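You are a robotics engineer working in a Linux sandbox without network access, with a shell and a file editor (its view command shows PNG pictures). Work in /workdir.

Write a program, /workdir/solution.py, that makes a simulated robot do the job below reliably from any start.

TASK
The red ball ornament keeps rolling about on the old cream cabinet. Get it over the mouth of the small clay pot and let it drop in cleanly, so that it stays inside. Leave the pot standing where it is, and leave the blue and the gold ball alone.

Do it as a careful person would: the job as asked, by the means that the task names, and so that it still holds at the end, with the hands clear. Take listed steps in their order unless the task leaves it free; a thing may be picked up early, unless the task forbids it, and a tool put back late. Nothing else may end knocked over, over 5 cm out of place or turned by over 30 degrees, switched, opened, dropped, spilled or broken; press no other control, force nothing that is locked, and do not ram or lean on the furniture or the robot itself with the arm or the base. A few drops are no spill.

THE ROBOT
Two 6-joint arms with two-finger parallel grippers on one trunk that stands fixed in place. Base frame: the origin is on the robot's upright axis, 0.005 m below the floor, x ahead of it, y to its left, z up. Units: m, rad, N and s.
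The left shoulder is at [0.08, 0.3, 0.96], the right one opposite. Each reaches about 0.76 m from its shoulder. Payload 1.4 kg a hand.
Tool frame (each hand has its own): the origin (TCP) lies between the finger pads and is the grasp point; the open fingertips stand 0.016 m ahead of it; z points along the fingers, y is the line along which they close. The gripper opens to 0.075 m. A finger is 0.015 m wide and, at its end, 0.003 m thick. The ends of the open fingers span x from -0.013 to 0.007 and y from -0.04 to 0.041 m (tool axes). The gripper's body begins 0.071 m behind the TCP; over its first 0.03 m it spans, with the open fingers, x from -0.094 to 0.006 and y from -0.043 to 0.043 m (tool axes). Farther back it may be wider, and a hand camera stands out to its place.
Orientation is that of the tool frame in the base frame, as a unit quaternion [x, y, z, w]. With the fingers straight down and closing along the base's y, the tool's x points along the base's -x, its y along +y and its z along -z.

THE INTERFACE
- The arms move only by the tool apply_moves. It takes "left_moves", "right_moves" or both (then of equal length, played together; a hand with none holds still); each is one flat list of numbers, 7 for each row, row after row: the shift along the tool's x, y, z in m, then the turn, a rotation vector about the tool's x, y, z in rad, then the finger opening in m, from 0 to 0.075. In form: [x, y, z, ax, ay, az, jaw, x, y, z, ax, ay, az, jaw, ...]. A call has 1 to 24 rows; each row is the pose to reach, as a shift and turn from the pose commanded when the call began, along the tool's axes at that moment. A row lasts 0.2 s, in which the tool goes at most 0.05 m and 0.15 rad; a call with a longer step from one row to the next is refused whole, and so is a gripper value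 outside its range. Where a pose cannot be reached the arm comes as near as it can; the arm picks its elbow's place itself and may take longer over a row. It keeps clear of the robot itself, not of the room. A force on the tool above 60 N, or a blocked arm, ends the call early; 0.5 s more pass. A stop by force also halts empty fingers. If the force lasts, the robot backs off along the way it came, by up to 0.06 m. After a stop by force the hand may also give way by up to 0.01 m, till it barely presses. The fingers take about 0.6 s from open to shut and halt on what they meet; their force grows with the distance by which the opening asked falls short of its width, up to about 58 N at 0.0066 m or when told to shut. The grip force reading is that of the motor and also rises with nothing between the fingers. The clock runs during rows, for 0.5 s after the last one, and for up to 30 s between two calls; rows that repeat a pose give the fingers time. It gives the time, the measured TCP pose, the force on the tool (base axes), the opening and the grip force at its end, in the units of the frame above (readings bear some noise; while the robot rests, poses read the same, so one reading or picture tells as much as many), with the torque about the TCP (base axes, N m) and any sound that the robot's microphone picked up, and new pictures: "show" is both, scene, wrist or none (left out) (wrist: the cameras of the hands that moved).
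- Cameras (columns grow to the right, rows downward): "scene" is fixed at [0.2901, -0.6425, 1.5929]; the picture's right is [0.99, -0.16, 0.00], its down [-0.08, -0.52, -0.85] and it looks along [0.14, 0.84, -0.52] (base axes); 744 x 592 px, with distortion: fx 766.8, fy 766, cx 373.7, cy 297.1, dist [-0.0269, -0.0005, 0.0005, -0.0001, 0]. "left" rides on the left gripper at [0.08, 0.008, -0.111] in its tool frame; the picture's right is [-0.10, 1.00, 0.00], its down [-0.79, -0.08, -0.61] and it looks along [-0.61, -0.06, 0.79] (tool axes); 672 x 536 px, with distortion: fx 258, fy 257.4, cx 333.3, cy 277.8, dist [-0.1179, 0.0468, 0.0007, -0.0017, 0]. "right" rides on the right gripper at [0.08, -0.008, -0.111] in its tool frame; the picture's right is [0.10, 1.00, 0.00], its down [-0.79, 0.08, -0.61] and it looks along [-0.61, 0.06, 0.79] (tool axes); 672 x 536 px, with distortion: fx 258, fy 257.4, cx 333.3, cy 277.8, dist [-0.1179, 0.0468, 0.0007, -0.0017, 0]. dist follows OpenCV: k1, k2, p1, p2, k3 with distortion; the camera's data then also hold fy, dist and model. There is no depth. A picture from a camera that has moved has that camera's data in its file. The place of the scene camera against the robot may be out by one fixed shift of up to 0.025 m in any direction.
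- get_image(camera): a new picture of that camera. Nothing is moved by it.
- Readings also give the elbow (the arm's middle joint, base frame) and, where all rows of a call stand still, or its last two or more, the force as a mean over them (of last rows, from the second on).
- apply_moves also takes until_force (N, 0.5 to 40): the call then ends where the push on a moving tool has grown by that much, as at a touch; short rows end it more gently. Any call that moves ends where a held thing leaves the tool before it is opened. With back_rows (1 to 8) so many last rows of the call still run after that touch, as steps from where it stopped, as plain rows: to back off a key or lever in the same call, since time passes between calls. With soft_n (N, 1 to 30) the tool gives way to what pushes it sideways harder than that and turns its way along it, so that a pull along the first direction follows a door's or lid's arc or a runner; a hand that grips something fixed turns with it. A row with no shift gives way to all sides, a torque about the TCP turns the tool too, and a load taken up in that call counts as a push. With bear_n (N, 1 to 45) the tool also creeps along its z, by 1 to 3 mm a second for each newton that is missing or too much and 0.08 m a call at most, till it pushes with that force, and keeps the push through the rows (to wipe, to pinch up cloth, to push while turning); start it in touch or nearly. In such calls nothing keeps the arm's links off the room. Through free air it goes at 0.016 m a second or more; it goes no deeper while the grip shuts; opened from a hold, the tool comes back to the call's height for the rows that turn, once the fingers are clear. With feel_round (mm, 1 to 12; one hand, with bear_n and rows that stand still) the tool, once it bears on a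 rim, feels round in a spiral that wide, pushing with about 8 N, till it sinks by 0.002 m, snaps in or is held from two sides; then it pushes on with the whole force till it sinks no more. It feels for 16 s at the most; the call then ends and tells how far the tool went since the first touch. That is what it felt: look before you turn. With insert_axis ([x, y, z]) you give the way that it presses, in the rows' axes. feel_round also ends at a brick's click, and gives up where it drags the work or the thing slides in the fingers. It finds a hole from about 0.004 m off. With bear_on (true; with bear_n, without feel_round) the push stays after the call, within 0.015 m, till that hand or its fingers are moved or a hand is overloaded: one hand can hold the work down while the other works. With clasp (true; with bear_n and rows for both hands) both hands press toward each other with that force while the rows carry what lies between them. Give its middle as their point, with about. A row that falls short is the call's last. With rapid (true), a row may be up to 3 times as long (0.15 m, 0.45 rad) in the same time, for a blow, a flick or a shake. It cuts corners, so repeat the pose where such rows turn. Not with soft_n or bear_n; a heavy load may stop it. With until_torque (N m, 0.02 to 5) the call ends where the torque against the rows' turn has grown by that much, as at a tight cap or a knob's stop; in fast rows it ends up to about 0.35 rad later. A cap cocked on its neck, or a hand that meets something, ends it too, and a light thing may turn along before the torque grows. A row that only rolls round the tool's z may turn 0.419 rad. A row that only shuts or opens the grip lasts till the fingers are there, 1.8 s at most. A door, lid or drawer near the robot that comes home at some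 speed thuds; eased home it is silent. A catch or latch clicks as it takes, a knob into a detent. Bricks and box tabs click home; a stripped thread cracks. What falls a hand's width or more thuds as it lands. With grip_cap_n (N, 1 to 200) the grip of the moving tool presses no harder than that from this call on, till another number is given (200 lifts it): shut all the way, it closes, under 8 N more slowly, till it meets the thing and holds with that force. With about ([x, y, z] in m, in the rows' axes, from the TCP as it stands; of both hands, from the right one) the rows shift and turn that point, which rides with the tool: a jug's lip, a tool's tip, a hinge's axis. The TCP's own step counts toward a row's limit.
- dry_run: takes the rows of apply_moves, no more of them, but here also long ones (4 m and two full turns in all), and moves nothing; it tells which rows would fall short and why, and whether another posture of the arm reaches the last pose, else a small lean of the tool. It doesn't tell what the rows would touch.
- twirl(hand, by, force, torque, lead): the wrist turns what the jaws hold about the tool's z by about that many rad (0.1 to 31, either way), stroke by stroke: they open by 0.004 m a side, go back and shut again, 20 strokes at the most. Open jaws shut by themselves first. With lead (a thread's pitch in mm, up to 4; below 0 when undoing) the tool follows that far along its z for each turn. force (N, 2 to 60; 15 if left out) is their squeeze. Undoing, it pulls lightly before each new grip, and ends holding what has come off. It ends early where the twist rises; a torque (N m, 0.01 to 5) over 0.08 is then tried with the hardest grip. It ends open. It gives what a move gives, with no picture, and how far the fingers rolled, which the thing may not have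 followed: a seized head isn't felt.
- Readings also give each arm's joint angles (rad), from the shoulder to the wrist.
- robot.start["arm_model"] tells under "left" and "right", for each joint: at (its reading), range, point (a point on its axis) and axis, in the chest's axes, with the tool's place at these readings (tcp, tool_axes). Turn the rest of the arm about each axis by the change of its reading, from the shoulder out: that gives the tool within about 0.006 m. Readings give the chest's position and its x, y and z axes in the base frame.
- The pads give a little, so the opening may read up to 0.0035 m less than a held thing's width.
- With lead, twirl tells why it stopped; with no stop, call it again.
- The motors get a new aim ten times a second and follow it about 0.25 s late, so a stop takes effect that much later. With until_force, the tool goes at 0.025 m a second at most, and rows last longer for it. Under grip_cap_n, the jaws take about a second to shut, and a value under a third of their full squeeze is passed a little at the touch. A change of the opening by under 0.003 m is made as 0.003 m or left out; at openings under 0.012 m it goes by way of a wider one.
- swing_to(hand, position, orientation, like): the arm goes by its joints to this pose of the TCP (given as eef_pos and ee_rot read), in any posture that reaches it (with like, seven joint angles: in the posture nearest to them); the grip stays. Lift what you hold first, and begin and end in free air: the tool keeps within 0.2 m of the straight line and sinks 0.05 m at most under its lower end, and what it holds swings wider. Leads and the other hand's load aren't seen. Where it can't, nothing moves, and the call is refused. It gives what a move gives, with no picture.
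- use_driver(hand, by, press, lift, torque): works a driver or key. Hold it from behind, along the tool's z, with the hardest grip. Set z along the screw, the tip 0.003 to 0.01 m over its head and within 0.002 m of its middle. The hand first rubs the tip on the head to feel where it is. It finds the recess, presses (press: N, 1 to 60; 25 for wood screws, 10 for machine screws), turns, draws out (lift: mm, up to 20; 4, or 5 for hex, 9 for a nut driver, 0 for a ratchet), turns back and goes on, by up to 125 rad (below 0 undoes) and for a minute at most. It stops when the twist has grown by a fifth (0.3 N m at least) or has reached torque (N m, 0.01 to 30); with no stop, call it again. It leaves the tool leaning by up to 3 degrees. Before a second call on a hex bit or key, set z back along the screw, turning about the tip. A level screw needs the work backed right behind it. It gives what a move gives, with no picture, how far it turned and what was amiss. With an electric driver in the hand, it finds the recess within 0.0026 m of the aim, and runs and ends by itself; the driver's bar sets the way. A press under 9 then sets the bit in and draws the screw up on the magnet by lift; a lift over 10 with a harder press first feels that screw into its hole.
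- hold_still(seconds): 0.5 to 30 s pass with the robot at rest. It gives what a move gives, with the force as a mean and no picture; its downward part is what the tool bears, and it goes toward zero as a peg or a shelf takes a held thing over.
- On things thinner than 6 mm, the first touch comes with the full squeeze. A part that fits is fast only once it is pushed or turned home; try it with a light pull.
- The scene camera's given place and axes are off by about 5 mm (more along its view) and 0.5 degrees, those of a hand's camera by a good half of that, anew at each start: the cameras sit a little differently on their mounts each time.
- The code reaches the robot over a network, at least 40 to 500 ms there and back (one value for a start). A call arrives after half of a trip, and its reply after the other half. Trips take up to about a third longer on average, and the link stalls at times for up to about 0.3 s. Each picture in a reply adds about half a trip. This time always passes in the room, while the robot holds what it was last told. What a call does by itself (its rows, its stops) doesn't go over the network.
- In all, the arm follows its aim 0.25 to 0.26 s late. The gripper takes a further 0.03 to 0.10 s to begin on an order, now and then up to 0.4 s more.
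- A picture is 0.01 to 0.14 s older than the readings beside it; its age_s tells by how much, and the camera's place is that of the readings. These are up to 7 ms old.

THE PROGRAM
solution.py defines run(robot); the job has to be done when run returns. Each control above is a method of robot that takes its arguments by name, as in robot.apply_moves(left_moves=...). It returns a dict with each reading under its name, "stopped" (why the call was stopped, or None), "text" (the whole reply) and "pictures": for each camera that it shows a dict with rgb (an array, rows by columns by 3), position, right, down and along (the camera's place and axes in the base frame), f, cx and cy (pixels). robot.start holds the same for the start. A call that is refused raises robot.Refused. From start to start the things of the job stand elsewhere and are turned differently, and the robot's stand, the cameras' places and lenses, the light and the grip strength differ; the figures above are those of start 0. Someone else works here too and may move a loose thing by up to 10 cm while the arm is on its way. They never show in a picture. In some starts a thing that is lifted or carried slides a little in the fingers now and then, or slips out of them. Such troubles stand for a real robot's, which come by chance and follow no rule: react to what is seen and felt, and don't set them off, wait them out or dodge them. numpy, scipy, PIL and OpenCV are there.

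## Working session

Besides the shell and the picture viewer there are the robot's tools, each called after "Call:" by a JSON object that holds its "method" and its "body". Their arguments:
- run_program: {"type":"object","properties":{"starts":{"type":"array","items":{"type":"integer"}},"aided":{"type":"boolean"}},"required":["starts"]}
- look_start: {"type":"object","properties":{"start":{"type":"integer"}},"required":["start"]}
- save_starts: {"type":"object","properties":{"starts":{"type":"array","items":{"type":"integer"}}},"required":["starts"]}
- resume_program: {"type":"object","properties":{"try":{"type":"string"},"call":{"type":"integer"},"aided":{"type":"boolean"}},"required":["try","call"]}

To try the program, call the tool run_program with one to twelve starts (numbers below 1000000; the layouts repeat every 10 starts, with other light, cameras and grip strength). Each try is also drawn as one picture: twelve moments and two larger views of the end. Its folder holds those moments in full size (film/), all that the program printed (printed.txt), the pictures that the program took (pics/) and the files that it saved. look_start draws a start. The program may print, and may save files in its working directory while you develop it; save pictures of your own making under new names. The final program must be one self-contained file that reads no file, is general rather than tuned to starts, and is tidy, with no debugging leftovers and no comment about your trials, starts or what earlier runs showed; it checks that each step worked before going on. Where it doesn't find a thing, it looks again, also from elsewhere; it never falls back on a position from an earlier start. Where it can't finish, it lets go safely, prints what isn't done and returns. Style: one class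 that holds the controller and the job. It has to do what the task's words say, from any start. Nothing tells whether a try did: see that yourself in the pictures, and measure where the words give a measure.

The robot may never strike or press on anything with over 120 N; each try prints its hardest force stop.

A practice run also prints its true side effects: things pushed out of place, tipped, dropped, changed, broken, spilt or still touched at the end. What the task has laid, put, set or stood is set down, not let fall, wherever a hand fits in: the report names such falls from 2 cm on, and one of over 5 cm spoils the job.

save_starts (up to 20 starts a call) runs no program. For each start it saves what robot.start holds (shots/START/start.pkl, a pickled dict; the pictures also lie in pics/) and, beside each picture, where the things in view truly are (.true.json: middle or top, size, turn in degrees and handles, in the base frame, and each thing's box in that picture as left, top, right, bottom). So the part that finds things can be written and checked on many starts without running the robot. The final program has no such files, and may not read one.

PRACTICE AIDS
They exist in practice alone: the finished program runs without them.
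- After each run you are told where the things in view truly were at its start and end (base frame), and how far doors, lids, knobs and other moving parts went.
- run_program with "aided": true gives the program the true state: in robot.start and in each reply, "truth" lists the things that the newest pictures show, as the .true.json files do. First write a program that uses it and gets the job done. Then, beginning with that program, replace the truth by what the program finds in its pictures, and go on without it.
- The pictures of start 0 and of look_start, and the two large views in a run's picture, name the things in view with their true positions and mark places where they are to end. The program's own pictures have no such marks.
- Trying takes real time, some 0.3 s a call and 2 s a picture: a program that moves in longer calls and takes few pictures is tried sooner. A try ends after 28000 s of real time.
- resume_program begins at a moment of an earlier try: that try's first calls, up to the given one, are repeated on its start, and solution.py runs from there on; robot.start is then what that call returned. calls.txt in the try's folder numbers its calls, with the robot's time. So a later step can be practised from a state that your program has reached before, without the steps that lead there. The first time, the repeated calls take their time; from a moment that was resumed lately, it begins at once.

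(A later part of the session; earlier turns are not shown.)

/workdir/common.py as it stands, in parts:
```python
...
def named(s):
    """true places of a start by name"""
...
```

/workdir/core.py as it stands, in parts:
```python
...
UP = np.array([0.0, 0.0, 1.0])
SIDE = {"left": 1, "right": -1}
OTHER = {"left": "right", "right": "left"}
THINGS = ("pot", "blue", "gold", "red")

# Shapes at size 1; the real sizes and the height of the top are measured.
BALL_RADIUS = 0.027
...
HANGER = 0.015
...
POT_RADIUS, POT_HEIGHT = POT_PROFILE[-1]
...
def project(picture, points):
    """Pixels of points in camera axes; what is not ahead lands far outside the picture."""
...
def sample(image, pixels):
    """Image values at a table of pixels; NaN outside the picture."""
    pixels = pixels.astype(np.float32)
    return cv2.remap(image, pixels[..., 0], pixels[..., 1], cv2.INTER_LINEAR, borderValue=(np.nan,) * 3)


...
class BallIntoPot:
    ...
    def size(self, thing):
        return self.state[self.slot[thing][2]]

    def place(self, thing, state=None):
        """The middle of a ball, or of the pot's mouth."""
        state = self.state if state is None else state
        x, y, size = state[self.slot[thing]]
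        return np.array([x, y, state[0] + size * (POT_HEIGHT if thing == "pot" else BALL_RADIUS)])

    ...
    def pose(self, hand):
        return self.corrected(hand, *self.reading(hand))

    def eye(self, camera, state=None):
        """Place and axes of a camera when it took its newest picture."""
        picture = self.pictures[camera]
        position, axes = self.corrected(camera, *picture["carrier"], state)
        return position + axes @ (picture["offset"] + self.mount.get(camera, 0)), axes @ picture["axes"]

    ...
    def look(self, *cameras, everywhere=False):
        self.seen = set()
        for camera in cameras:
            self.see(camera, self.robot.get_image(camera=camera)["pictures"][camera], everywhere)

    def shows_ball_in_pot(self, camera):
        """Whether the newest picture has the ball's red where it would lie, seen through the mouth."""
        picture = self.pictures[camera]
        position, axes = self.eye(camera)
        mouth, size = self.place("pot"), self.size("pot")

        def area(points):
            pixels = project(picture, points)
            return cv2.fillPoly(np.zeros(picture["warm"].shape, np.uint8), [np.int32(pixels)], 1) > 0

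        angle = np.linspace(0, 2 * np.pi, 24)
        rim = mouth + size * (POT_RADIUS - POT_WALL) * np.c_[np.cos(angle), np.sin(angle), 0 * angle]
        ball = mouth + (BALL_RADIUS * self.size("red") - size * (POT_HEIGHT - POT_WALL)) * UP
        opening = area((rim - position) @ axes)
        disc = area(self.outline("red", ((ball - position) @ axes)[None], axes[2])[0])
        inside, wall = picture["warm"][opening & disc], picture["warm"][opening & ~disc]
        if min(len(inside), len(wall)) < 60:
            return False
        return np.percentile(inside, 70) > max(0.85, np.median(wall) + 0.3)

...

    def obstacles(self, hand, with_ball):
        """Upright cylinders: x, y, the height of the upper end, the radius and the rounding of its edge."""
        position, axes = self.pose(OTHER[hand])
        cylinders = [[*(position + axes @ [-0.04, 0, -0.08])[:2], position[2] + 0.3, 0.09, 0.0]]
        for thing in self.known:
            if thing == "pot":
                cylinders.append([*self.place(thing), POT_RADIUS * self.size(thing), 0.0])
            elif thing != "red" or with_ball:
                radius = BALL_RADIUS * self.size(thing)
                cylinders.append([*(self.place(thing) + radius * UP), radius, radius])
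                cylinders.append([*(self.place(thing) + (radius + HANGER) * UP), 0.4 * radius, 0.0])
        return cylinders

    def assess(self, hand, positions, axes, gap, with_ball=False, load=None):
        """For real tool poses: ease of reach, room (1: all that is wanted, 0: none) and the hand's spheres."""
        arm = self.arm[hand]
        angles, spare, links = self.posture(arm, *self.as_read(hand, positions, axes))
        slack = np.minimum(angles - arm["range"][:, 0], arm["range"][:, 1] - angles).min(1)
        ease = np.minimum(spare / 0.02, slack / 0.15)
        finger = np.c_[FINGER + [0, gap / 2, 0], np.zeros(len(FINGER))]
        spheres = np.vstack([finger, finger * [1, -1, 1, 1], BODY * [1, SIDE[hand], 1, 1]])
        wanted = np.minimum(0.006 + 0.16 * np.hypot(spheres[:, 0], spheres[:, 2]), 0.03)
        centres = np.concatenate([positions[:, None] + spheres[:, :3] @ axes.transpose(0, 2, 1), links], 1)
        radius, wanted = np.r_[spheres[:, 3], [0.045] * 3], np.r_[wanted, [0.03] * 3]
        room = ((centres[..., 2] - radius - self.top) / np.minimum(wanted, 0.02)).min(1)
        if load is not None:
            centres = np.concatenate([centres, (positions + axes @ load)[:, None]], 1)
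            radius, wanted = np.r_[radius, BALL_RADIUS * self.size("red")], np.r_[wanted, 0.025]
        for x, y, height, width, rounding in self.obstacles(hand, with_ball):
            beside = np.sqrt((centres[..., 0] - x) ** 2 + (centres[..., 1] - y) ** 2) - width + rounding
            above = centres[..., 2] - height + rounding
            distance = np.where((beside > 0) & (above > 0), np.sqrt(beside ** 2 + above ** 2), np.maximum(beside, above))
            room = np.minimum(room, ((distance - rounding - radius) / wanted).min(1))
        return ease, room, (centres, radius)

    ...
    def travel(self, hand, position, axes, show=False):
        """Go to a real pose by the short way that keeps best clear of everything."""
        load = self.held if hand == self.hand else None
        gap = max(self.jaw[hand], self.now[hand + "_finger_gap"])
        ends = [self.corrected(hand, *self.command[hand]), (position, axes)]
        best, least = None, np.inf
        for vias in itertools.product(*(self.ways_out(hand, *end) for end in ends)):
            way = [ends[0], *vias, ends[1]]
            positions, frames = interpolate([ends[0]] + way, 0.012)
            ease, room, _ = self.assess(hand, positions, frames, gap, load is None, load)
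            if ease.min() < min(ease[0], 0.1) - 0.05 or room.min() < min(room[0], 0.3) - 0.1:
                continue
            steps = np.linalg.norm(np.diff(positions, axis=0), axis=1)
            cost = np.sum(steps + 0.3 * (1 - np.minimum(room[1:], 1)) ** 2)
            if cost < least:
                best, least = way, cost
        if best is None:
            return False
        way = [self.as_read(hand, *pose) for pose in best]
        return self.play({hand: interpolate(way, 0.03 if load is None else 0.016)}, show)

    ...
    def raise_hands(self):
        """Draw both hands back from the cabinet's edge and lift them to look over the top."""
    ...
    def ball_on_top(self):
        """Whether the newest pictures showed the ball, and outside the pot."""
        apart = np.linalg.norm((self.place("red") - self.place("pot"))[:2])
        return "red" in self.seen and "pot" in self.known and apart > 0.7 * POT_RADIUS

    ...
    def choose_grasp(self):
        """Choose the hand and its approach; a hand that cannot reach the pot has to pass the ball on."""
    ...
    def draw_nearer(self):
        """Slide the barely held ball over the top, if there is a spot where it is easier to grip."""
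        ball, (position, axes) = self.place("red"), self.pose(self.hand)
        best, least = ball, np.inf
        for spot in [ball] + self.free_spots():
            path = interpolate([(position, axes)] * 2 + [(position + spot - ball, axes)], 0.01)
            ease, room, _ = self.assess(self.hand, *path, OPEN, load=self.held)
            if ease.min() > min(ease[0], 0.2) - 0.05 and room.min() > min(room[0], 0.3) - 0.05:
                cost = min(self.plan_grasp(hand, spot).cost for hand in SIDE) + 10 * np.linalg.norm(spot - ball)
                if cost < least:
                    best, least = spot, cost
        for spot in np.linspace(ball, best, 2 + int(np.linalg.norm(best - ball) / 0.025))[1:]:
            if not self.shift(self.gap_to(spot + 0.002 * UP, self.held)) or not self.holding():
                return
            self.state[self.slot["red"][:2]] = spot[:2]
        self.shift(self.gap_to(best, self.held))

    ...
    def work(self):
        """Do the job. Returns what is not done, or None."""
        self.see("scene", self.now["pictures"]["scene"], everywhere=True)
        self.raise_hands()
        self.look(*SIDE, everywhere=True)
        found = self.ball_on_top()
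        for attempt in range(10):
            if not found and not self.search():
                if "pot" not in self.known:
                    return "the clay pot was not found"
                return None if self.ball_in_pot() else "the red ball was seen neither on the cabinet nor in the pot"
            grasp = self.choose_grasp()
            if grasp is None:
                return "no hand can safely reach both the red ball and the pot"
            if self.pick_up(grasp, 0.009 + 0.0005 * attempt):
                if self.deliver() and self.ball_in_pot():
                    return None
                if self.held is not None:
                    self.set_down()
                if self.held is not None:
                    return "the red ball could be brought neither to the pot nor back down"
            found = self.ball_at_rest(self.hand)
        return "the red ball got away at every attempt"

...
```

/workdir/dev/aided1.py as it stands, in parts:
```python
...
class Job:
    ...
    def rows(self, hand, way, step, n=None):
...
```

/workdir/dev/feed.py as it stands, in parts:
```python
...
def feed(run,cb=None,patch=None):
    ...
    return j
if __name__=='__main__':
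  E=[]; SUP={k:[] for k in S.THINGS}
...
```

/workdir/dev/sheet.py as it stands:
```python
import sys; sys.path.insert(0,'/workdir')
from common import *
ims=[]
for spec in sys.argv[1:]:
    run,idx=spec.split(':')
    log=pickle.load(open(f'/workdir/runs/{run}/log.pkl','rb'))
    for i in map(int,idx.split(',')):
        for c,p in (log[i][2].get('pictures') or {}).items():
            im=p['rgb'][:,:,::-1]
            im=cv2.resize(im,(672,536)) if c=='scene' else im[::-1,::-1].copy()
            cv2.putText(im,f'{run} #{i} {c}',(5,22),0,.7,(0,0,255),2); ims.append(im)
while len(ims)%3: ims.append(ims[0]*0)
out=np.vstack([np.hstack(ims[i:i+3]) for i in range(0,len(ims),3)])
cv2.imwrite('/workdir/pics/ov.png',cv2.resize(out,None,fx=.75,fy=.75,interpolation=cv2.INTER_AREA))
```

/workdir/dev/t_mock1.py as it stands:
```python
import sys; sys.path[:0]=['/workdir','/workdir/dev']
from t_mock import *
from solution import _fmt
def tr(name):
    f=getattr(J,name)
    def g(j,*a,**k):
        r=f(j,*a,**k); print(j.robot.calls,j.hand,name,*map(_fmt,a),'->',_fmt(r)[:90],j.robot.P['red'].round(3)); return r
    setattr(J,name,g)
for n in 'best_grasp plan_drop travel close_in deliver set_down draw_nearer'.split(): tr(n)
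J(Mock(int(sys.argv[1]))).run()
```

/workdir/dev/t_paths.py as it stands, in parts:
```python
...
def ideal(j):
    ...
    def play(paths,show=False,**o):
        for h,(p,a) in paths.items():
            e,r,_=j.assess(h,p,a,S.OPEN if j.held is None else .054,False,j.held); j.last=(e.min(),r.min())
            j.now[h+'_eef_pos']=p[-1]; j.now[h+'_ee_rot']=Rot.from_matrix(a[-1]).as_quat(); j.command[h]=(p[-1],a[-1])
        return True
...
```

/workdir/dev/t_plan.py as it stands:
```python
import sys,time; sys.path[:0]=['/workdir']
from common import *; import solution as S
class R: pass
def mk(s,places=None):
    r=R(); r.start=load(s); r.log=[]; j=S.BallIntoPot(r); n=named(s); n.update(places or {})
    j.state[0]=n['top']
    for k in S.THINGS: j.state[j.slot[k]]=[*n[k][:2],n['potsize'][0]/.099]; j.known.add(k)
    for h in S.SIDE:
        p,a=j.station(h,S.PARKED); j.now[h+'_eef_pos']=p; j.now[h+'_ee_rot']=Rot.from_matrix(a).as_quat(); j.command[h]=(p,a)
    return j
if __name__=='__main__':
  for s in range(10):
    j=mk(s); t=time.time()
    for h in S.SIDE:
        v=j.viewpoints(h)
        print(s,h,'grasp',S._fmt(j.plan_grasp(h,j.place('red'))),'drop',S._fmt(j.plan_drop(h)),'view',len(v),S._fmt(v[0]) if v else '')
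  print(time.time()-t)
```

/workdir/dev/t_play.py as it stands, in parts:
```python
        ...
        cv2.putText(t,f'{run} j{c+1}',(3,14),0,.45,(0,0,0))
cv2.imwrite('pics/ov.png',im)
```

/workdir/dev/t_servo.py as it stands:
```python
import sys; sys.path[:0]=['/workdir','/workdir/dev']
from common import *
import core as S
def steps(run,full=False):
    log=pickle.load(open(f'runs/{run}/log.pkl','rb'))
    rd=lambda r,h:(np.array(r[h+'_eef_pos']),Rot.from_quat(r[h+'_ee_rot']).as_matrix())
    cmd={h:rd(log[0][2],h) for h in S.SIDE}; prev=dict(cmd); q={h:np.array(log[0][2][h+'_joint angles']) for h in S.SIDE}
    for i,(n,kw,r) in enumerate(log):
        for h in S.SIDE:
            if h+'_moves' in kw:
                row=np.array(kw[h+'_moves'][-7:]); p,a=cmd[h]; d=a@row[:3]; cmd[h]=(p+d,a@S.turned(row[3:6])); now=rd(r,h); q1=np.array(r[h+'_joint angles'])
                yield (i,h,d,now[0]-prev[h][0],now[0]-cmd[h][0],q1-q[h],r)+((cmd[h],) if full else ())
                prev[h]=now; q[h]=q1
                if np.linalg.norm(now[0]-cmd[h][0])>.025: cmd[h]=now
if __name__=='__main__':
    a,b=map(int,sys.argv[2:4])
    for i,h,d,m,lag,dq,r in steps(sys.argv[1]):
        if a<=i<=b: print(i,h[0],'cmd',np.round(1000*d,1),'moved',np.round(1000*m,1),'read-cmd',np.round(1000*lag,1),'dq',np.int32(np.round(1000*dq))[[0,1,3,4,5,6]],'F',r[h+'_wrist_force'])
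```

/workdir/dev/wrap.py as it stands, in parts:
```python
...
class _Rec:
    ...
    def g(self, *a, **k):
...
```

```bash
cd /workdir && python dev/t_mock1.py 63 2>&1 | sed -n '16,26p;27q' | cut -c1-170
```

```text
15 left travel left [0.5629, -0.1229, 0.9689] <head -43 tilt 54 side 8> -> True [ 0.567 -0.128  0.968]
20 left set_down -> None [ 0.583 -0.138  0.933]
20 left best_grasp left -> (1.463, True, [-0.001, 0.0, 0.008], <head -42 tilt 55 side 12>, [-0.432, 0.2429, 0.8685]) [ 0.583 -0.138  0.933]
20 left best_grasp right -> (213.041, False, [0.012, 0.0, 0.005], <head 53 tilt 35 side 34>, [-0.26, -0.4989, 0.8267]) [ 0.583 -0.138  0.933]
20 left plan_drop left -> (417.289, False, [-0.004, 0.0, 0.003], <head -55 tilt 92 side 21>, [-0.2935, -0.2092, 0.93 [ 0.583 -0.138  0.933]
20 left plan_drop right -> (0.077, True, [-0.004, 0.0, 0.003], <head -0 tilt 45 side 0>, [-0.0, -0.0, 1.0]) [ 0.583 -0.138  0.933]
21 left travel left [0.5412, -0.1124, 1.0106] <head -42 tilt 55 side 12> -> True [ 0.583 -0.138  0.933]
27 left close_in (1.463, True, [-0.001, 0.0, 0.008], <head -42 tilt 55 side 12>, [-0.432, 0.2429, 0.8685]) -> True [ 0.583 -0.138  0.933]
29 left plan_drop left -> (370.483, False, [0.0002, -0.0, 0.0104], <head -58 tilt 92 side 28>, [-0.3887, -0.2537, 0. [ 0.566 -0.128  0.968]
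29 left deliver -> False [ 0.566 -0.128  0.968]
30 left travel left [0.6029, -0.0738, 0.9734] <head -30 tilt 55 side -15> -> True [ 0.61  -0.078  0.967]
```

```bash
cd /workdir && python - <<'E'
s=open('core.py').read()
old=s[s.index("    def obstacles(self"):s.index("        arm = self.arm[hand]\n        angles")]
s=s.replace(old,'''    def cylinders(self, name):
        """A thing or hand as upright cylinders: x, y, the upper end's height, the radius and the edge's rounding."""
        if name in SIDE:
            position, axes = self.pose(name)
            return [[*(position + axes @ [-0.04, 0, -0.08])[:2], position[2] + 0.3, 0.09, 0.0]]
        if name not in self.known:
            return []
        if name == "pot":
            return [[*self.place(name), POT_RADIUS * self.size(name), 0.0]]
        radius = BALL_RADIUS * self.size(name)
        crown = self.place(name) + radius * UP
        return [[*crown, radius, radius], [*(crown + HANGER * UP), 0.4 * radius, 0.0]]

    def assess(self, hand, positions, axes, gap, load=None, avoid=BYSTANDERS):
        """For real tool poses: ease of reach, room (1: all that is wanted, 0: none) and the hand's spheres."""
''')
s=s.replace('THINGS = ("pot", "blue", "gold", "red")\n','BYSTANDERS = ("pot", "blue", "gold")\nTHINGS = (*BYSTANDERS, "red")\n')
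s=s.replace("in self.obstacles(hand, with_ball):","in itertools.chain(*map(self.cylinders, avoid)):")
s=s.replace('''            distance = np.where((beside > 0) & (above > 0), np.sqrt(beside ** 2 + above ** 2), np.maximum(beside, above))
''','''            corner = (beside > 0) & (above > 0)
            distance = np.where(corner, np.sqrt(beside ** 2 + above ** 2), np.maximum(beside, above))
''')
s=s.replace("self.assess(hand, positions, frames, gap, load is None, load)","self.assess(hand, positions, frames, gap, load, avoid)")
s=s.replace('''        load = self.held if hand == self.hand else None
''','''        load = self.held if hand == self.hand else None
        avoid = (OTHER[hand], *(THINGS if self.held is None else BYSTANDERS))
''')
s=s.replace("OPEN, load=self.held)","OPEN, self.held)")
open('core.py','w').write(s)
E
sed -i 's/.054,False,j.held)/.054,j.held)/' dev/t_paths.py; grep -n "assess(" core.py; cat core.py dev/wrap.py > solution.py
time OMP_NUM_THREADS=1 timeout 570 python dev/t_mock.py 60 200
```

```text
529:    def assess(self, hand, positions, axes, gap, load=None, avoid=BYSTANDERS):
567:            ease, room, (centres, radius) = self.assess(hand, positions, axes, gap)
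573:                passing = self.assess(hand, positions + part * stand_off * out, axes, gap)
662:            ease, room, _ = self.assess(hand, positions, frames, gap, load, avoid)
755:            room = self.assess(self.hand, goal[None], grasp.axes[None], OPEN)[1][0]
791:            ease, room, _ = self.assess(self.hand, *path, OPEN, self.held)
901:        ease, room, _ = self.assess(hand, positions, axes, OPEN)
Counter({('far', True): 20, ('slip', True): 20, ('pot', True): 20, ('stop', True): 20, ('blind', True): 20, ('refuse', True): 20, ('gone', True): 20})
real	3m35.674s
user	7m1.579s
sys	0m5.624s
```

```bash
cd /workdir && cat > dev/t_inpot.py <<'E'
import sys; sys.path[:0]=['/workdir','/workdir/dev']
from feed import *
from multiprocessing import Pool
def one(run):
    run=run.split('/')[-1]; rows=[]
    def cb(ev,j,T,rep):
        if not ev.startswith('see') or 'pot' not in j.known: return
        d=np.array(T['red']['centre'])-T['pot']['centre']; inside=np.linalg.norm(d[:2])<.03 and j.held is None; L={}
        def tr(frame,e,a):
            if frame.f_code.co_name!='shows_ball_in_pot': return None
            def loc(frame,e,a):
                if e=='return': L.update(frame.f_locals)
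                return loc
            return loc
        sys.settrace(tr); r=j.shows_ball_in_pot(ev[4:]); sys.settrace(None)
        n=min(len(L['inside']),len(L['wall']))
        if n>=60 or inside: rows.append((run,j.robot.i,ev[4:],bool(inside),bool(r),n,round(float(np.percentile(L['inside'],70)),2) if n else 0,round(float(np.median(L['wall'])),2) if n else 0))
    feed(run,cb); return rows
R=sum(Pool(2).map(one,sys.argv[1:]),[])
for t in(True,False):
    Q=[r for r in R if r[3]==t]; m=sorted(Q,key=lambda r:(r[6]-max(.85,r[7]+.3))*(1 if t else -1)); print(t,len(Q),'wrong',sum(r[4]!=t for r in Q)); [print('  ',r) for r in m[:6]]
E
OMP_NUM_THREADS=1 python dev/t_inpot.py runs/011_* runs/012_* runs/013_*
```

```text
True 36 wrong 0
   ('011_start112', 44, 'left', True, True, 3861, 1.52, 0.44)
   ('013_start316', 20, 'left', True, True, 8788, 1.55, 0.39)
   ('012_start200', 21, 'left', True, True, 5700, 1.56, 0.41)
   ('011_start107', 21, 'right', True, True, 3342, 1.8, 0.66)
   ('012_start209', 21, 'right', True, True, 4857, 1.73, 0.56)
   ('012_start206', 46, 'left', True, True, 7556, 1.72, 0.45)
False 97 wrong 2
   ('013_start309', 14, 'right', False, True, 1379, 1.09, 0.77)
   ('013_start309', 3, 'right', False, True, 678, 1.05, 0.75)
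   ('011_start109', 14, 'right', False, False, 1505, 1.0, 0.74)
   ('012_start209', 3, 'right', False, False, 705, 0.91, 0.67)
   ('011_start109', 3, 'right', False, False, 694, 1.01, 0.77)
   ('013_start308', 17, 'right', False, False, 1798, 0.83, 0.61)
```

```bash
cd /workdir && sed -i 's/max(0.85, np.median(wall) + 0.3)/max(1.1, np.median(wall) + 0.65)/' core.py && OMP_NUM_THREADS=1 python dev/t_inpot.py runs/011_* runs/012_* runs/013_* | grep wrong; awk 'length>120{print FILENAME": "FNR": "length}' core.py; python -m pyflakes core.py 2>&1 | head; sed -n '600,700p' core.py
```

```text
True 36 wrong 0
False 97 wrong 0
python3.13: No module named pyflakes

    def play(self, paths, show=False, **options):
        """Run the hands along paths of poses as they are read. False if a call was cut short."""
        count = max(len(positions) for positions, _ in paths.values()) + 1
        before = {hand: self.reading(hand) for hand in paths}
        for first in range(0, count, 24):
            moves = {}
            for hand, (positions, axes) in paths.items():
                origin, frame = self.command[hand]
                rows = np.minimum(np.arange(first, min(first + 24, count)), len(positions) - 1)
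                moves[hand + "_moves"] = np.c_[
                    (positions[rows] - origin) @ frame, turn_between(frame, axes[rows]),
                    np.full(len(rows), self.jaw[hand])].ravel().tolist()
                self.command[hand] = positions[rows[-1]], axes[rows[-1]]
            cameras = "wrist" if show and first + 24 >= count else "none"
            try:
                reply = self.robot.apply_moves(show=cameras, **moves, **options)
            except self.robot.Refused as refusal:
                reply = {"stopped": "refused", "text": str(refusal)}
            self.now.update(reply)
            cut_short = reply["stopped"] or "out of reach" in reply["text"]
            if cut_short:
                break
        for hand, (origin, frame) in before.items():
            position, axes = self.reading(hand)
            if cut_short or np.linalg.norm(position - self.command[hand][0]) > 0.04:
                self.command[hand] = position, axes
            travel = np.linalg.norm(position - origin) + 0.2 * np.linalg.norm(turn_between(frame, axes))
            self.loosen(self.slot[hand], np.repeat([0.012, 0.03], 3) * np.sqrt(travel + 0.003))
        self.seen = set()
        for camera, picture in (reply.get("pictures") or {}).items():
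            self.see(camera, picture)
        return not cut_short

    def shift(self, offset, axes=None, show=True, **options):
        """Move the working hand slowly by an offset, and turn it to the real axes if they are given."""
        position, frame = self.command[self.hand]
        turn = np.eye(3) if axes is None else self.pose(self.hand)[1].T @ axes
        path = interpolate([(position, frame), (position + offset, frame @ turn)], 0.008)
        return self.play({self.hand: path}, show, **options)

    def set_jaw(self, opening, show=False, **options):
        self.jaw[self.hand] = opening
        return self.shift(np.zeros(3), show=show, **options)

    def ways_out(self, hand, position, axes):
        """Poses above and behind a pose, by which the hand may leave it or come to it."""
        home = unit((self.arm[hand]["base"] - position) * [1, 1, 0])
        shifts = [rise * UP + back * home for rise in (0, 0.03, 0.06, 0.09, 0.13) for back in (0, 0.05)]
        shifts += [length * unit(rise * UP - axes[:, 2]) for length in (0.03, 0.06, 0.1) for rise in (0, 1)]
        return [(position + shift, axes) for shift in shifts]

    def travel(self, hand, position, axes, show=False):
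        """Go to a real pose by the short way that keeps best clear of everything."""
        load = self.held if hand == self.hand else None
        avoid = (OTHER[hand], *(THINGS if self.held is None else BYSTANDERS))
        gap = max(self.jaw[hand], self.now[hand + "_finger_gap"])
        ends = [self.corrected(hand, *self.command[hand]), (position, axes)]
        best, least = None, np.inf
        for vias in itertools.product(*(self.ways_out(hand, *end) for end in ends)):
            way = [ends[0], *vias, ends[1]]
            positions, frames = interpolate([ends[0]] + way, 0.012)
            ease, room, _ = self.assess(hand, positions, frames, gap, load, avoid)
            if ease.min() < min(ease[0], 0.1) - 0.05 or room.min() < min(room[0], 0.3) - 0.1:
                continue
            steps = np.linalg.norm(np.diff(positions, axis=0), axis=1)
            cost = np.sum(steps + 0.3 * (1 - np.minimum(room[1:], 1)) ** 2)
            if cost < least:
                best, least = way, cost
        if best is None:
            return False
        way = [self.as_read(hand, *pose) for pose in best]
        return self.play({hand: interpolate(way, 0.03 if load is None else 0.016)}, show)

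    def station(self, hand, pose):
        x, y, height, heading, tilt = pose
        return np.array([x, SIDE[hand] * y, self.top + height]), attitude(SIDE[hand] * heading, tilt)

    def go_to_station(self, hand, pose):
        position, axes = self.station(hand, pose)
        return np.linalg.norm(position - self.pose(hand)[0]) < 0.03 or self.travel(hand, position, axes)

    def raise_hands(self):
        """Draw both hands back from the cabinet's edge and lift them to look over the top."""
        paths = {}
        for hand in SIDE:
            position, axes = self.command[hand]
            back = np.array([PARKED[0], position[1], position[2] + 0.015])
            way = [(position, axes), (back, axes), self.station(hand, RAISED), self.station(hand, LOOKOUTS[0])]
            paths[hand] = interpolate(way, 0.03)
        return self.play(paths)

    # ---- The job

    def ball_on_top(self):
        """Whether the newest pictures showed the ball, and outside the pot."""
        apart = np.linalg.norm((self.place("red") - self.place("pot"))[:2])
        return "red" in self.seen and "pot" in self.known and apart > 0.7 * POT_RADIUS

    def ball_at_rest(self, camera):
        """Watch the ball until it has stopped rolling. False if it is out of this camera's sight."""
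```

```bash
cd /workdir && python - <<'E'
s=open('core.py').read()
s=s.replace('''        self.raise_hands()
        self.look(*SIDE, everywhere=True)
        found = self.ball_on_top()
''','''        raised = self.raise_hands()
        self.look(*SIDE, everywhere=True)
        found = raised and self.ball_on_top()
''')
open('core.py','w').write(s)
import cv2,glob,numpy as np
T=[]
for r in '011_start112 012_start202 012_start212 013_start302 012_start205 013_start306'.split():
    f=sorted(glob.glob(f'runs/{r}/film/*')); 
    if not T: print([x.split('/')[-1] for x in f])
    a,b=cv2.imread(f[0]),cv2.imread(f[11]); d=np.clip(128+2*(b.astype(int)-a),0,255).astype(np.uint8); d=cv2.resize(d,(480,382),interpolation=cv2.INTER_AREA); cv2.putText(d,r,(5,18),0,.6,(0,0,255),2); T.append(d)
cv2.imwrite('pics/ov.png',np.vstack([np.hstack(T[:3]),np.hstack(T[3:])]))
E
```

```text
['00_0s.png', '01_7s.png', '02_20s.png', '03_26s.png', '04_26s.png', '05_31s.png', '06_42s.png', '07_47s.png', '08_54s.png', '09_60s.png', '10_75s.png', '11_75s.png']
```

View /workdir/pics/ov.png

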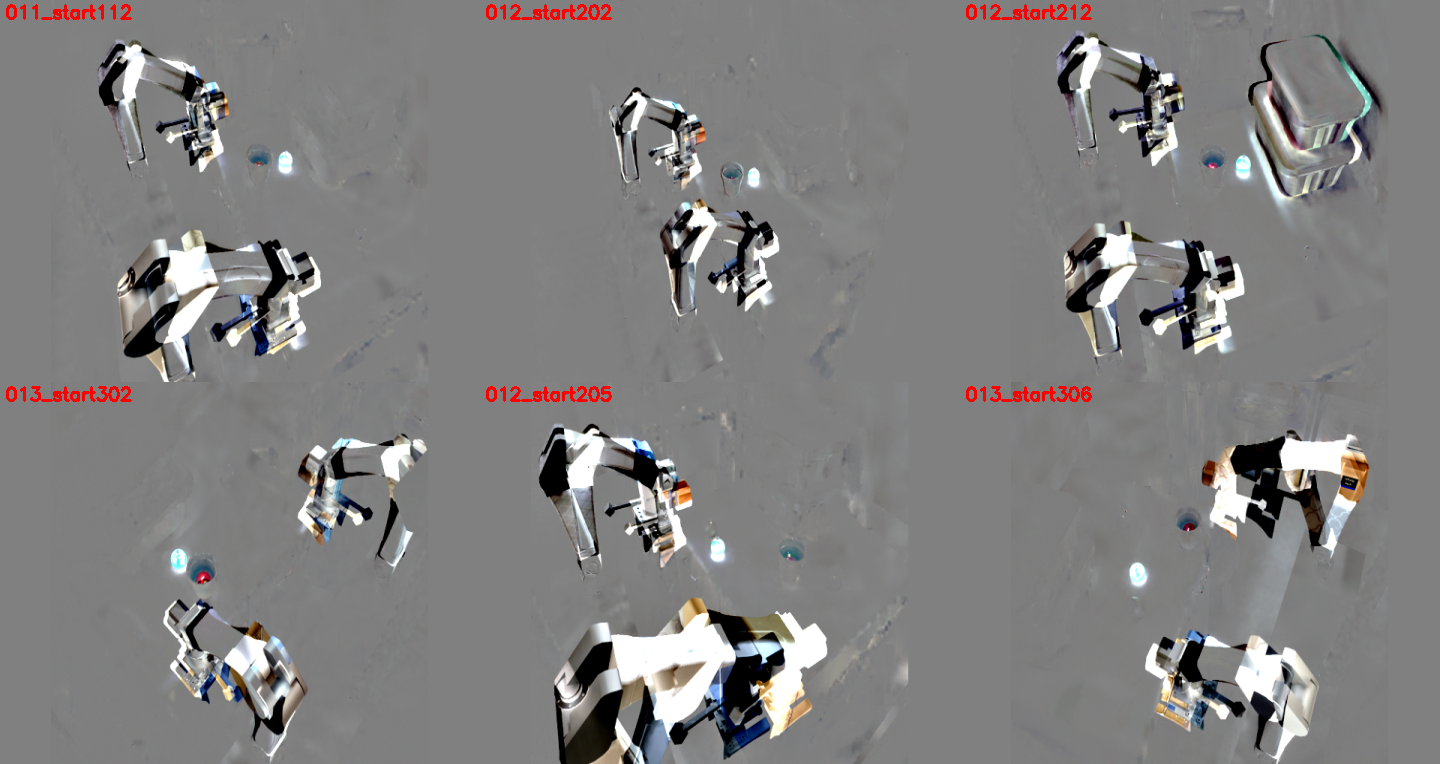

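```bash
cd /workdir && cat > dev/diffs.py <<'E'
import cv2,glob,sys,numpy as np
T=[]
for r in sys.argv[1:]:
    f=sorted(glob.glob(f'{r}/film/*')); a,b=cv2.imread(f[0]),cv2.imread(f[11]); d=np.clip(4*np.abs(b.astype(int)-a).max(2)-20,0,255).astype(np.uint8)
    d=cv2.resize(d,(200,160),interpolation=cv2.INTER_AREA); cv2.putText(d,r.split('start')[1],(2,12),0,.45,255,1); d[:,-1]=d[-1]=128; T.append(d)
n=8 if len(T)>12 else 6
while len(T)%n: T.append(T[0]*0)
cv2.imwrite('pics/diff.png',np.vstack([np.hstack(T[i:i+n]) for i in range(0,len(T),n)]))
E
python dev/diffs.py runs/008* runs/009* runs/010* runs/011* runs/012* runs/013*; python dev/sheet.py 012_start212:0,2,9,11,12,13; python dev/t_servo.py 012_start212 9 19
```

```text
9 l cmd [ 45.3 -47.5  11.1] moved [ 45.3 -44.    9.3] read-cmd [-1.9  3.4  5.1] dq [  35   11   59 -297 -158 -295] F [-5.5, 1.4, -0.5]
10 l cmd [  3.2  -7.4 -27.2] moved [  5.8  -8.3 -25. ] read-cmd [0.6 2.5 7.4] dq [   9    7   95 -115  -13    2] F [2.1, 0.5, 2.3]
11 l cmd [  4.5  -6.1 -21.9] moved [  3.5  -5.8 -19.5] read-cmd [-0.4  2.8  9.8] dq [  7  31  21 -46   2   9] F [-7.7, 2.4, 0.3]
12 l cmd [  4.4  -2.1 -19.3] moved [ 9.3 -4.  -3.8] read-cmd [ 4.5  0.9 25.3] dq [  4  16   8 -61   0   0] F [-1.4, 0.3, 3.4]
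13 l cmd [  0.3  -3.  -27.5] moved [ -3.3  -3.9 -43.1] read-cmd [ -3.6  -0.9 -15.6] dq [   7   26  105 -101    2    5] F [-2.7, 1.5, 1.1]
14 l cmd [ 4.  -1.4  5.2] moved [ 1.  -0.3 -1.8] read-cmd [ -6.6   0.2 -22.6] dq [  0  23 -40  31   0   0] F [-6.5, 1.8, -1.4]
15 l cmd [ 3.2 -0.1  7.1] moved [-1.1  0.8  3.6] read-cmd [-10.9   1.1 -26.1] dq [  0  17 -58  63   0   0] F [-9.1, 2.4, -1.9]
16 l cmd [ 4.9 -1.6  4.5] moved [ 4.2 -1.5  0.7] read-cmd [-0.7  0.1 -3.8] dq [  0  40 -82  53   0   2] F [-10.1, 3.5, -2.3]
17 l cmd [ 2.1 -0.5  4.4] moved [-0.2 -0.1  1.6] read-cmd [-3.1  0.5 -6.5] dq [  0  18 -47  40   0   0] F [-8.6, 2.6, -2.7]
18 l cmd [0. 0. 0.] moved [ 9.  -2.3 10.5] read-cmd [ 5.9 -1.8  4. ] dq [  0   9 -33 -18   2   2] F [4.5, -1.4, 1.6]
19 l cmd [-9.1  9.4 37.8] moved [-12.1   7.1  20.2] read-cmd [  3.   -4.1 -13.6] dq [ -6 -41 -24  98  -2  -2] F [0.2, -0.9, -2.1]
```

View /workdir/pics/diff.png

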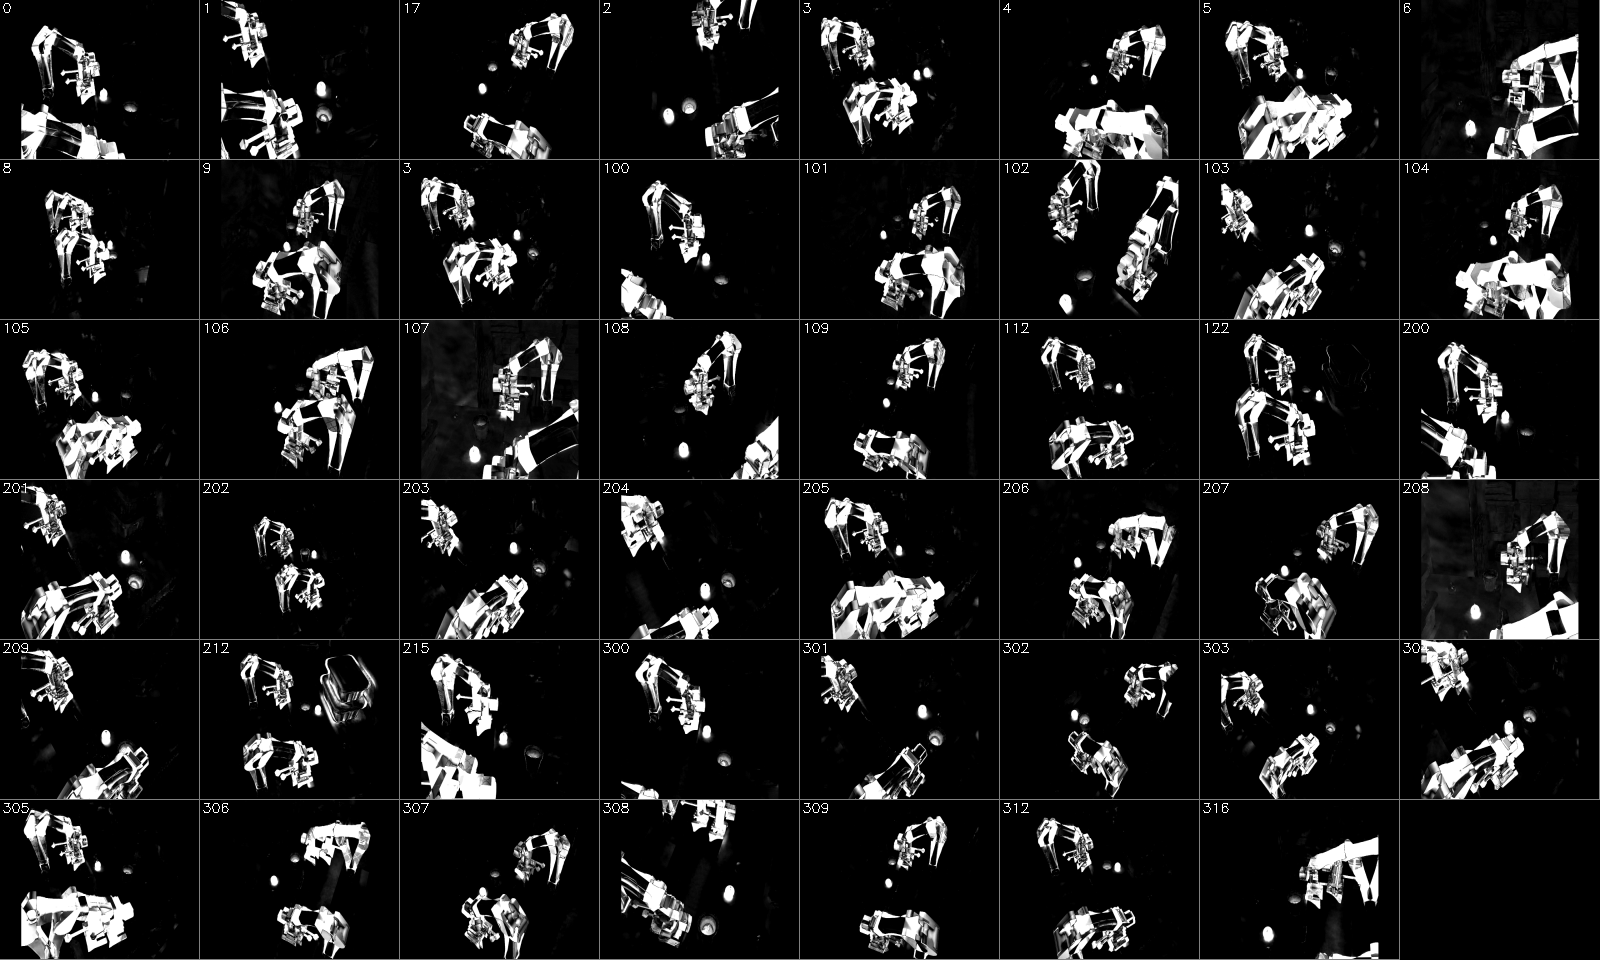

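View /workdir/pics/ov.png

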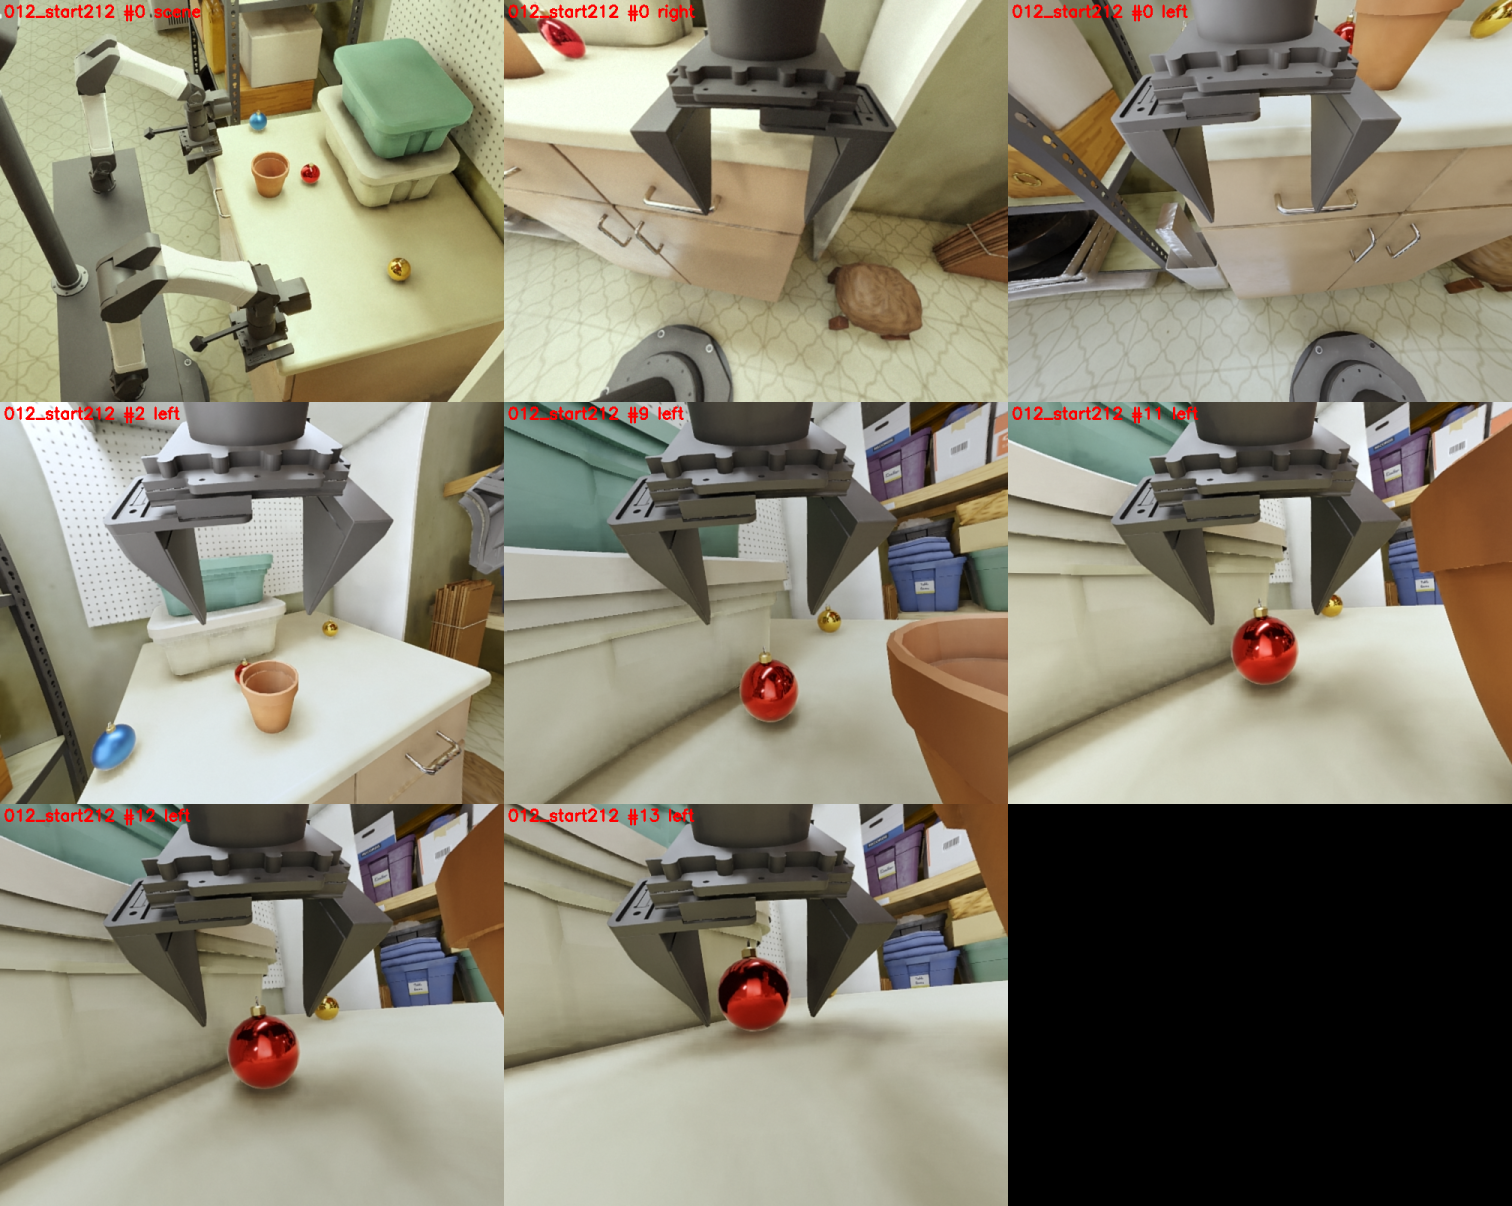

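```bash
cd /workdir && cat > dev/t_tote.py <<'E'
"""top-plane and lid-plane rectifications of the first pictures"""
import sys; sys.path[:0]=['/workdir','/workdir/dev']
from feed import *
class Stop(Exception): pass
def upto(run,n=3):
    box=[]
    def cb(ev,j,T,rep):
        if j.robot.i>=n: box.append(j); raise Stop
    try: feed(run,cb)
    except Stop: return box[0]
def rect(j,cam,h,X=(.55,.85),Y=(-.1,.45),k=900):
    xs=np.arange(X[1],X[0],-1/k); ys=np.arange(Y[1],Y[0],-1/k); P=np.stack([*np.meshgrid(xs,ys,indexing='ij'),np.full((len(xs),len(ys)),j.top+h)],-1)
    p,a=j.eye(cam); im=np.uint8(np.nan_to_num(S.sample(np.float32(j.pictures[cam]['rgb']),S.project(j.pictures[cam],(P-p)@a))))[:,:,::-1].copy()
    for x in np.arange(.6,.85,.05):
        v=int((X[1]-x)*k); im[v,::6]=(0,0,255); cv2.putText(im,f'{x:.2f}',(0,v),0,.4,(0,0,255))
    for y in np.arange(Y[0]+.1,Y[1],.1): u=int((Y[1]-y)*k); im[::6,u]=(0,0,255); cv2.putText(im,f'{y:.1f}',(u,len(xs)-3),0,.4,(0,0,255))
    cv2.putText(im,f'{cam} {h}',(40,14),0,.5,(255,0,0)); return im
if __name__=='__main__':
    j=upto(sys.argv[1]); cv2.imwrite('pics/ov.png',np.vstack([np.hstack([rect(j,c,h) for c in('scene','left','right')]) for h in(0,.10,.12)]))
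E
python dev/t_tote.py 012_start212 && echo ok
```

```text
ok
```

View /workdir/pics/ov.png

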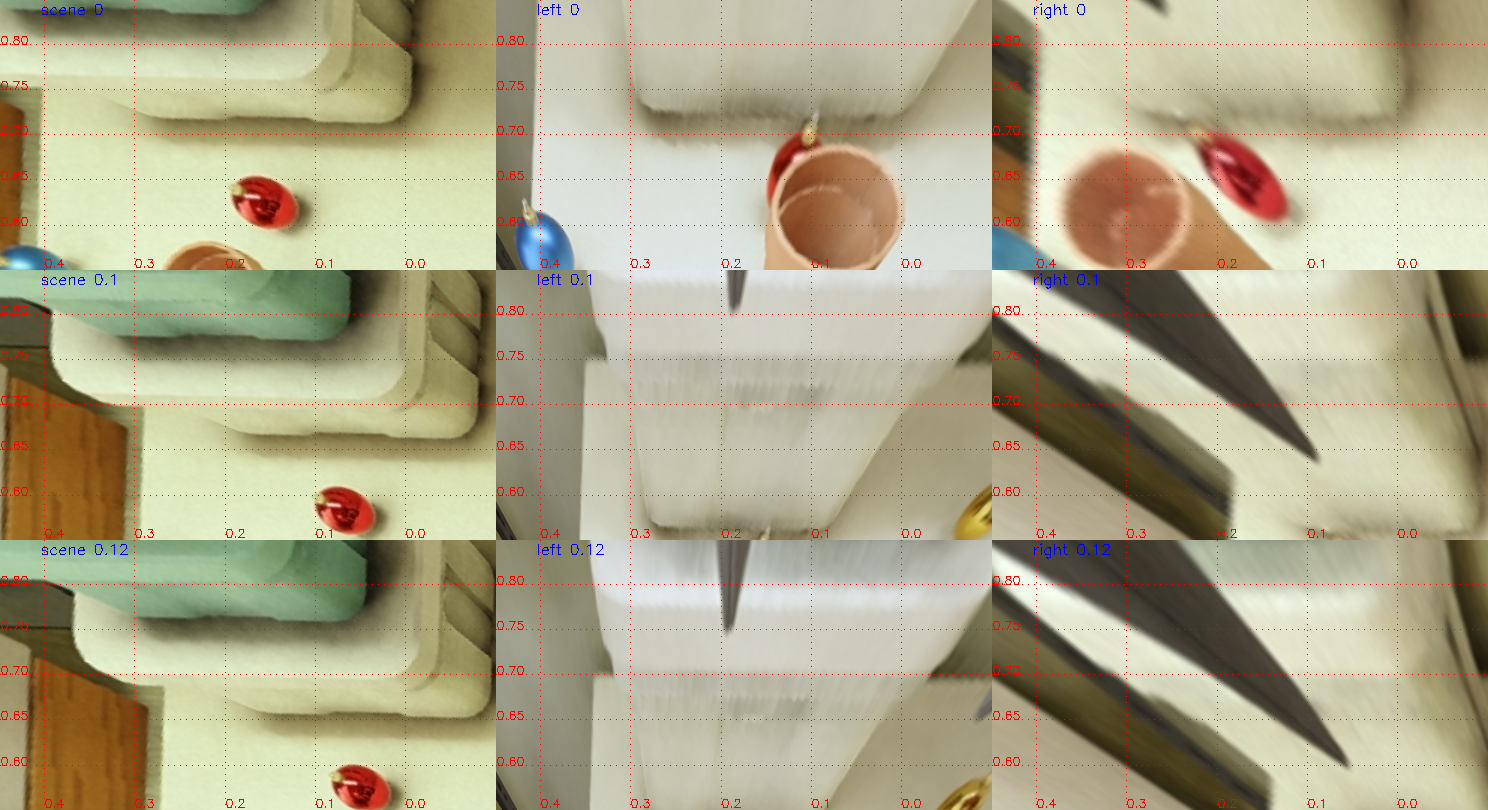

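```bash
cd /workdir && cat core.py dev/wrap.py > solution.py && cat > dev/t_tote2.py <<'E'
import sys; sys.path[:0]=['/workdir','/workdir/dev']
from t_plan import *
from multiprocessing import Pool
DR={0:(.567,.232,.56,-.147),1:(.578,.208,.561,-.171),2:(.553,.21,.546,-.169),3:(.552,.234,.572,-.145),4:(.627,.187,.608,-.192),5:(.601,.307,.644,-.07),6:(.6,.279,.646,-.098),7:(.58,.228,.538,-.149),8:(.65,.21,.617,-.168),9:(.578,.242,.555,-.137)}
def to2(s,p):
    z=lambda a:a[...,0]+1j*a[...,1]; l,r=z(np.reshape(DR[s],(2,2))); l2,r2=z(np.reshape(DR[2],(2,2))); q=(z(p)-l)/(r-l)*(r2-l2)+l2; return q.real,q.imag
def depth(s,c,rad,top):
    x,y=to2(s,c); h=c[...,2]-top; over=np.interp(h,[0,.09,.11,.145,.15,.24,.28,.285],[0,.014,.028,.028,-.015,.01,.01,-1])
    a,b=.745-x,np.abs(y-.15)-.12; d=np.where((a>0)&(b>0),np.hypot(a,b),np.maximum(a,b))-.03-over
    return np.max(rad-d)
def one(a):
    s,k=a; rng=np.random.default_rng(k); j=mk(s); n=named(s); p=n['red'][:2]
    while k:
        t=rng.uniform(0,6.283); p=n['red'][:2]+rng.uniform(.05,.11)*np.array([np.cos(t),np.sin(t)])
        if all(np.linalg.norm(p-n[o][:2])>(.05 if o=='pot' else .027)+.04 for o in S.BYSTANDERS) and depth(s,np.array([*p,j.top+.027]),.027,j.top)<-.005: break
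    if p[0]<.6: return s,*p,-.05,0,0
    j.state[j.slot['red'][:2]]=p; prep(j,s); g=j.choose_grasp()
    if g is None: return s,*p,np.nan,0,0
    P=j.place('red')-g.axes@g.point+np.linspace(0,.085,8)[:,None]*g.out; e,r,(c,rad)=j.assess(j.hand,P,np.array([g.axes]*8),.075)
    return s,*p,depth(s,c,rad,j.top),r.min(),g.point[0]>.01
prep=lambda j,s:None
def main():
    R=np.array(Pool(2).map(one,[(s,k) for s in(1,2,3,6) for k in range(81)]))
    for s in(1,2,3,6):
        Q=R[R[:,0]==s]; print(s,'nominal',(1000*Q[0,3]).round(),Q[0,4].round(2),'moved: deepest mm',np.sort(1000*Q[1:,3])[::-1][:14].round().tolist(),'edge',int(Q[:,5].sum()),'room',np.sort(Q[Q[:,3]>-.05,4])[:3].round(2))
if __name__=='__main__': main()
E
time OMP_NUM_THREADS=1 python dev/t_tote2.py
```

```text
1 nominal -70.0 1.17 moved: deepest mm [-20.0, -25.0, -34.0, -34.0, -35.0, -35.0, -36.0, -37.0, -45.0, -45.0, -46.0, -47.0, -48.0, -49.0] edge 2 room [0.25 0.43 0.49]
2 nominal -4.0 0.57 moved: deepest mm [33.0, 31.0, 25.0, 24.0, 20.0, 19.0, 19.0, 18.0, 18.0, 17.0, 17.0, 17.0, 16.0, 16.0] edge 0 room [0.54 0.57 0.63]
3 nominal -72.0 1.03 moved: deepest mm [-44.0, -45.0, -48.0, -49.0, -50.0, -50.0, -50.0, -50.0, -50.0, -50.0, -50.0, -50.0, -50.0, -50.0] edge 2 room [0.24 0.24 0.4 ]
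6 nominal -90.0 1.0 moved: deepest mm [-8.0, -21.0, -23.0, -26.0, -29.0, -29.0, -29.0, -30.0, -31.0, -31.0, -32.0, -42.0, -45.0, -46.0] edge 8 room [0.17 0.31 0.35]
real	1m21.452s
user	2m33.185s
sys	0m5.421s
```

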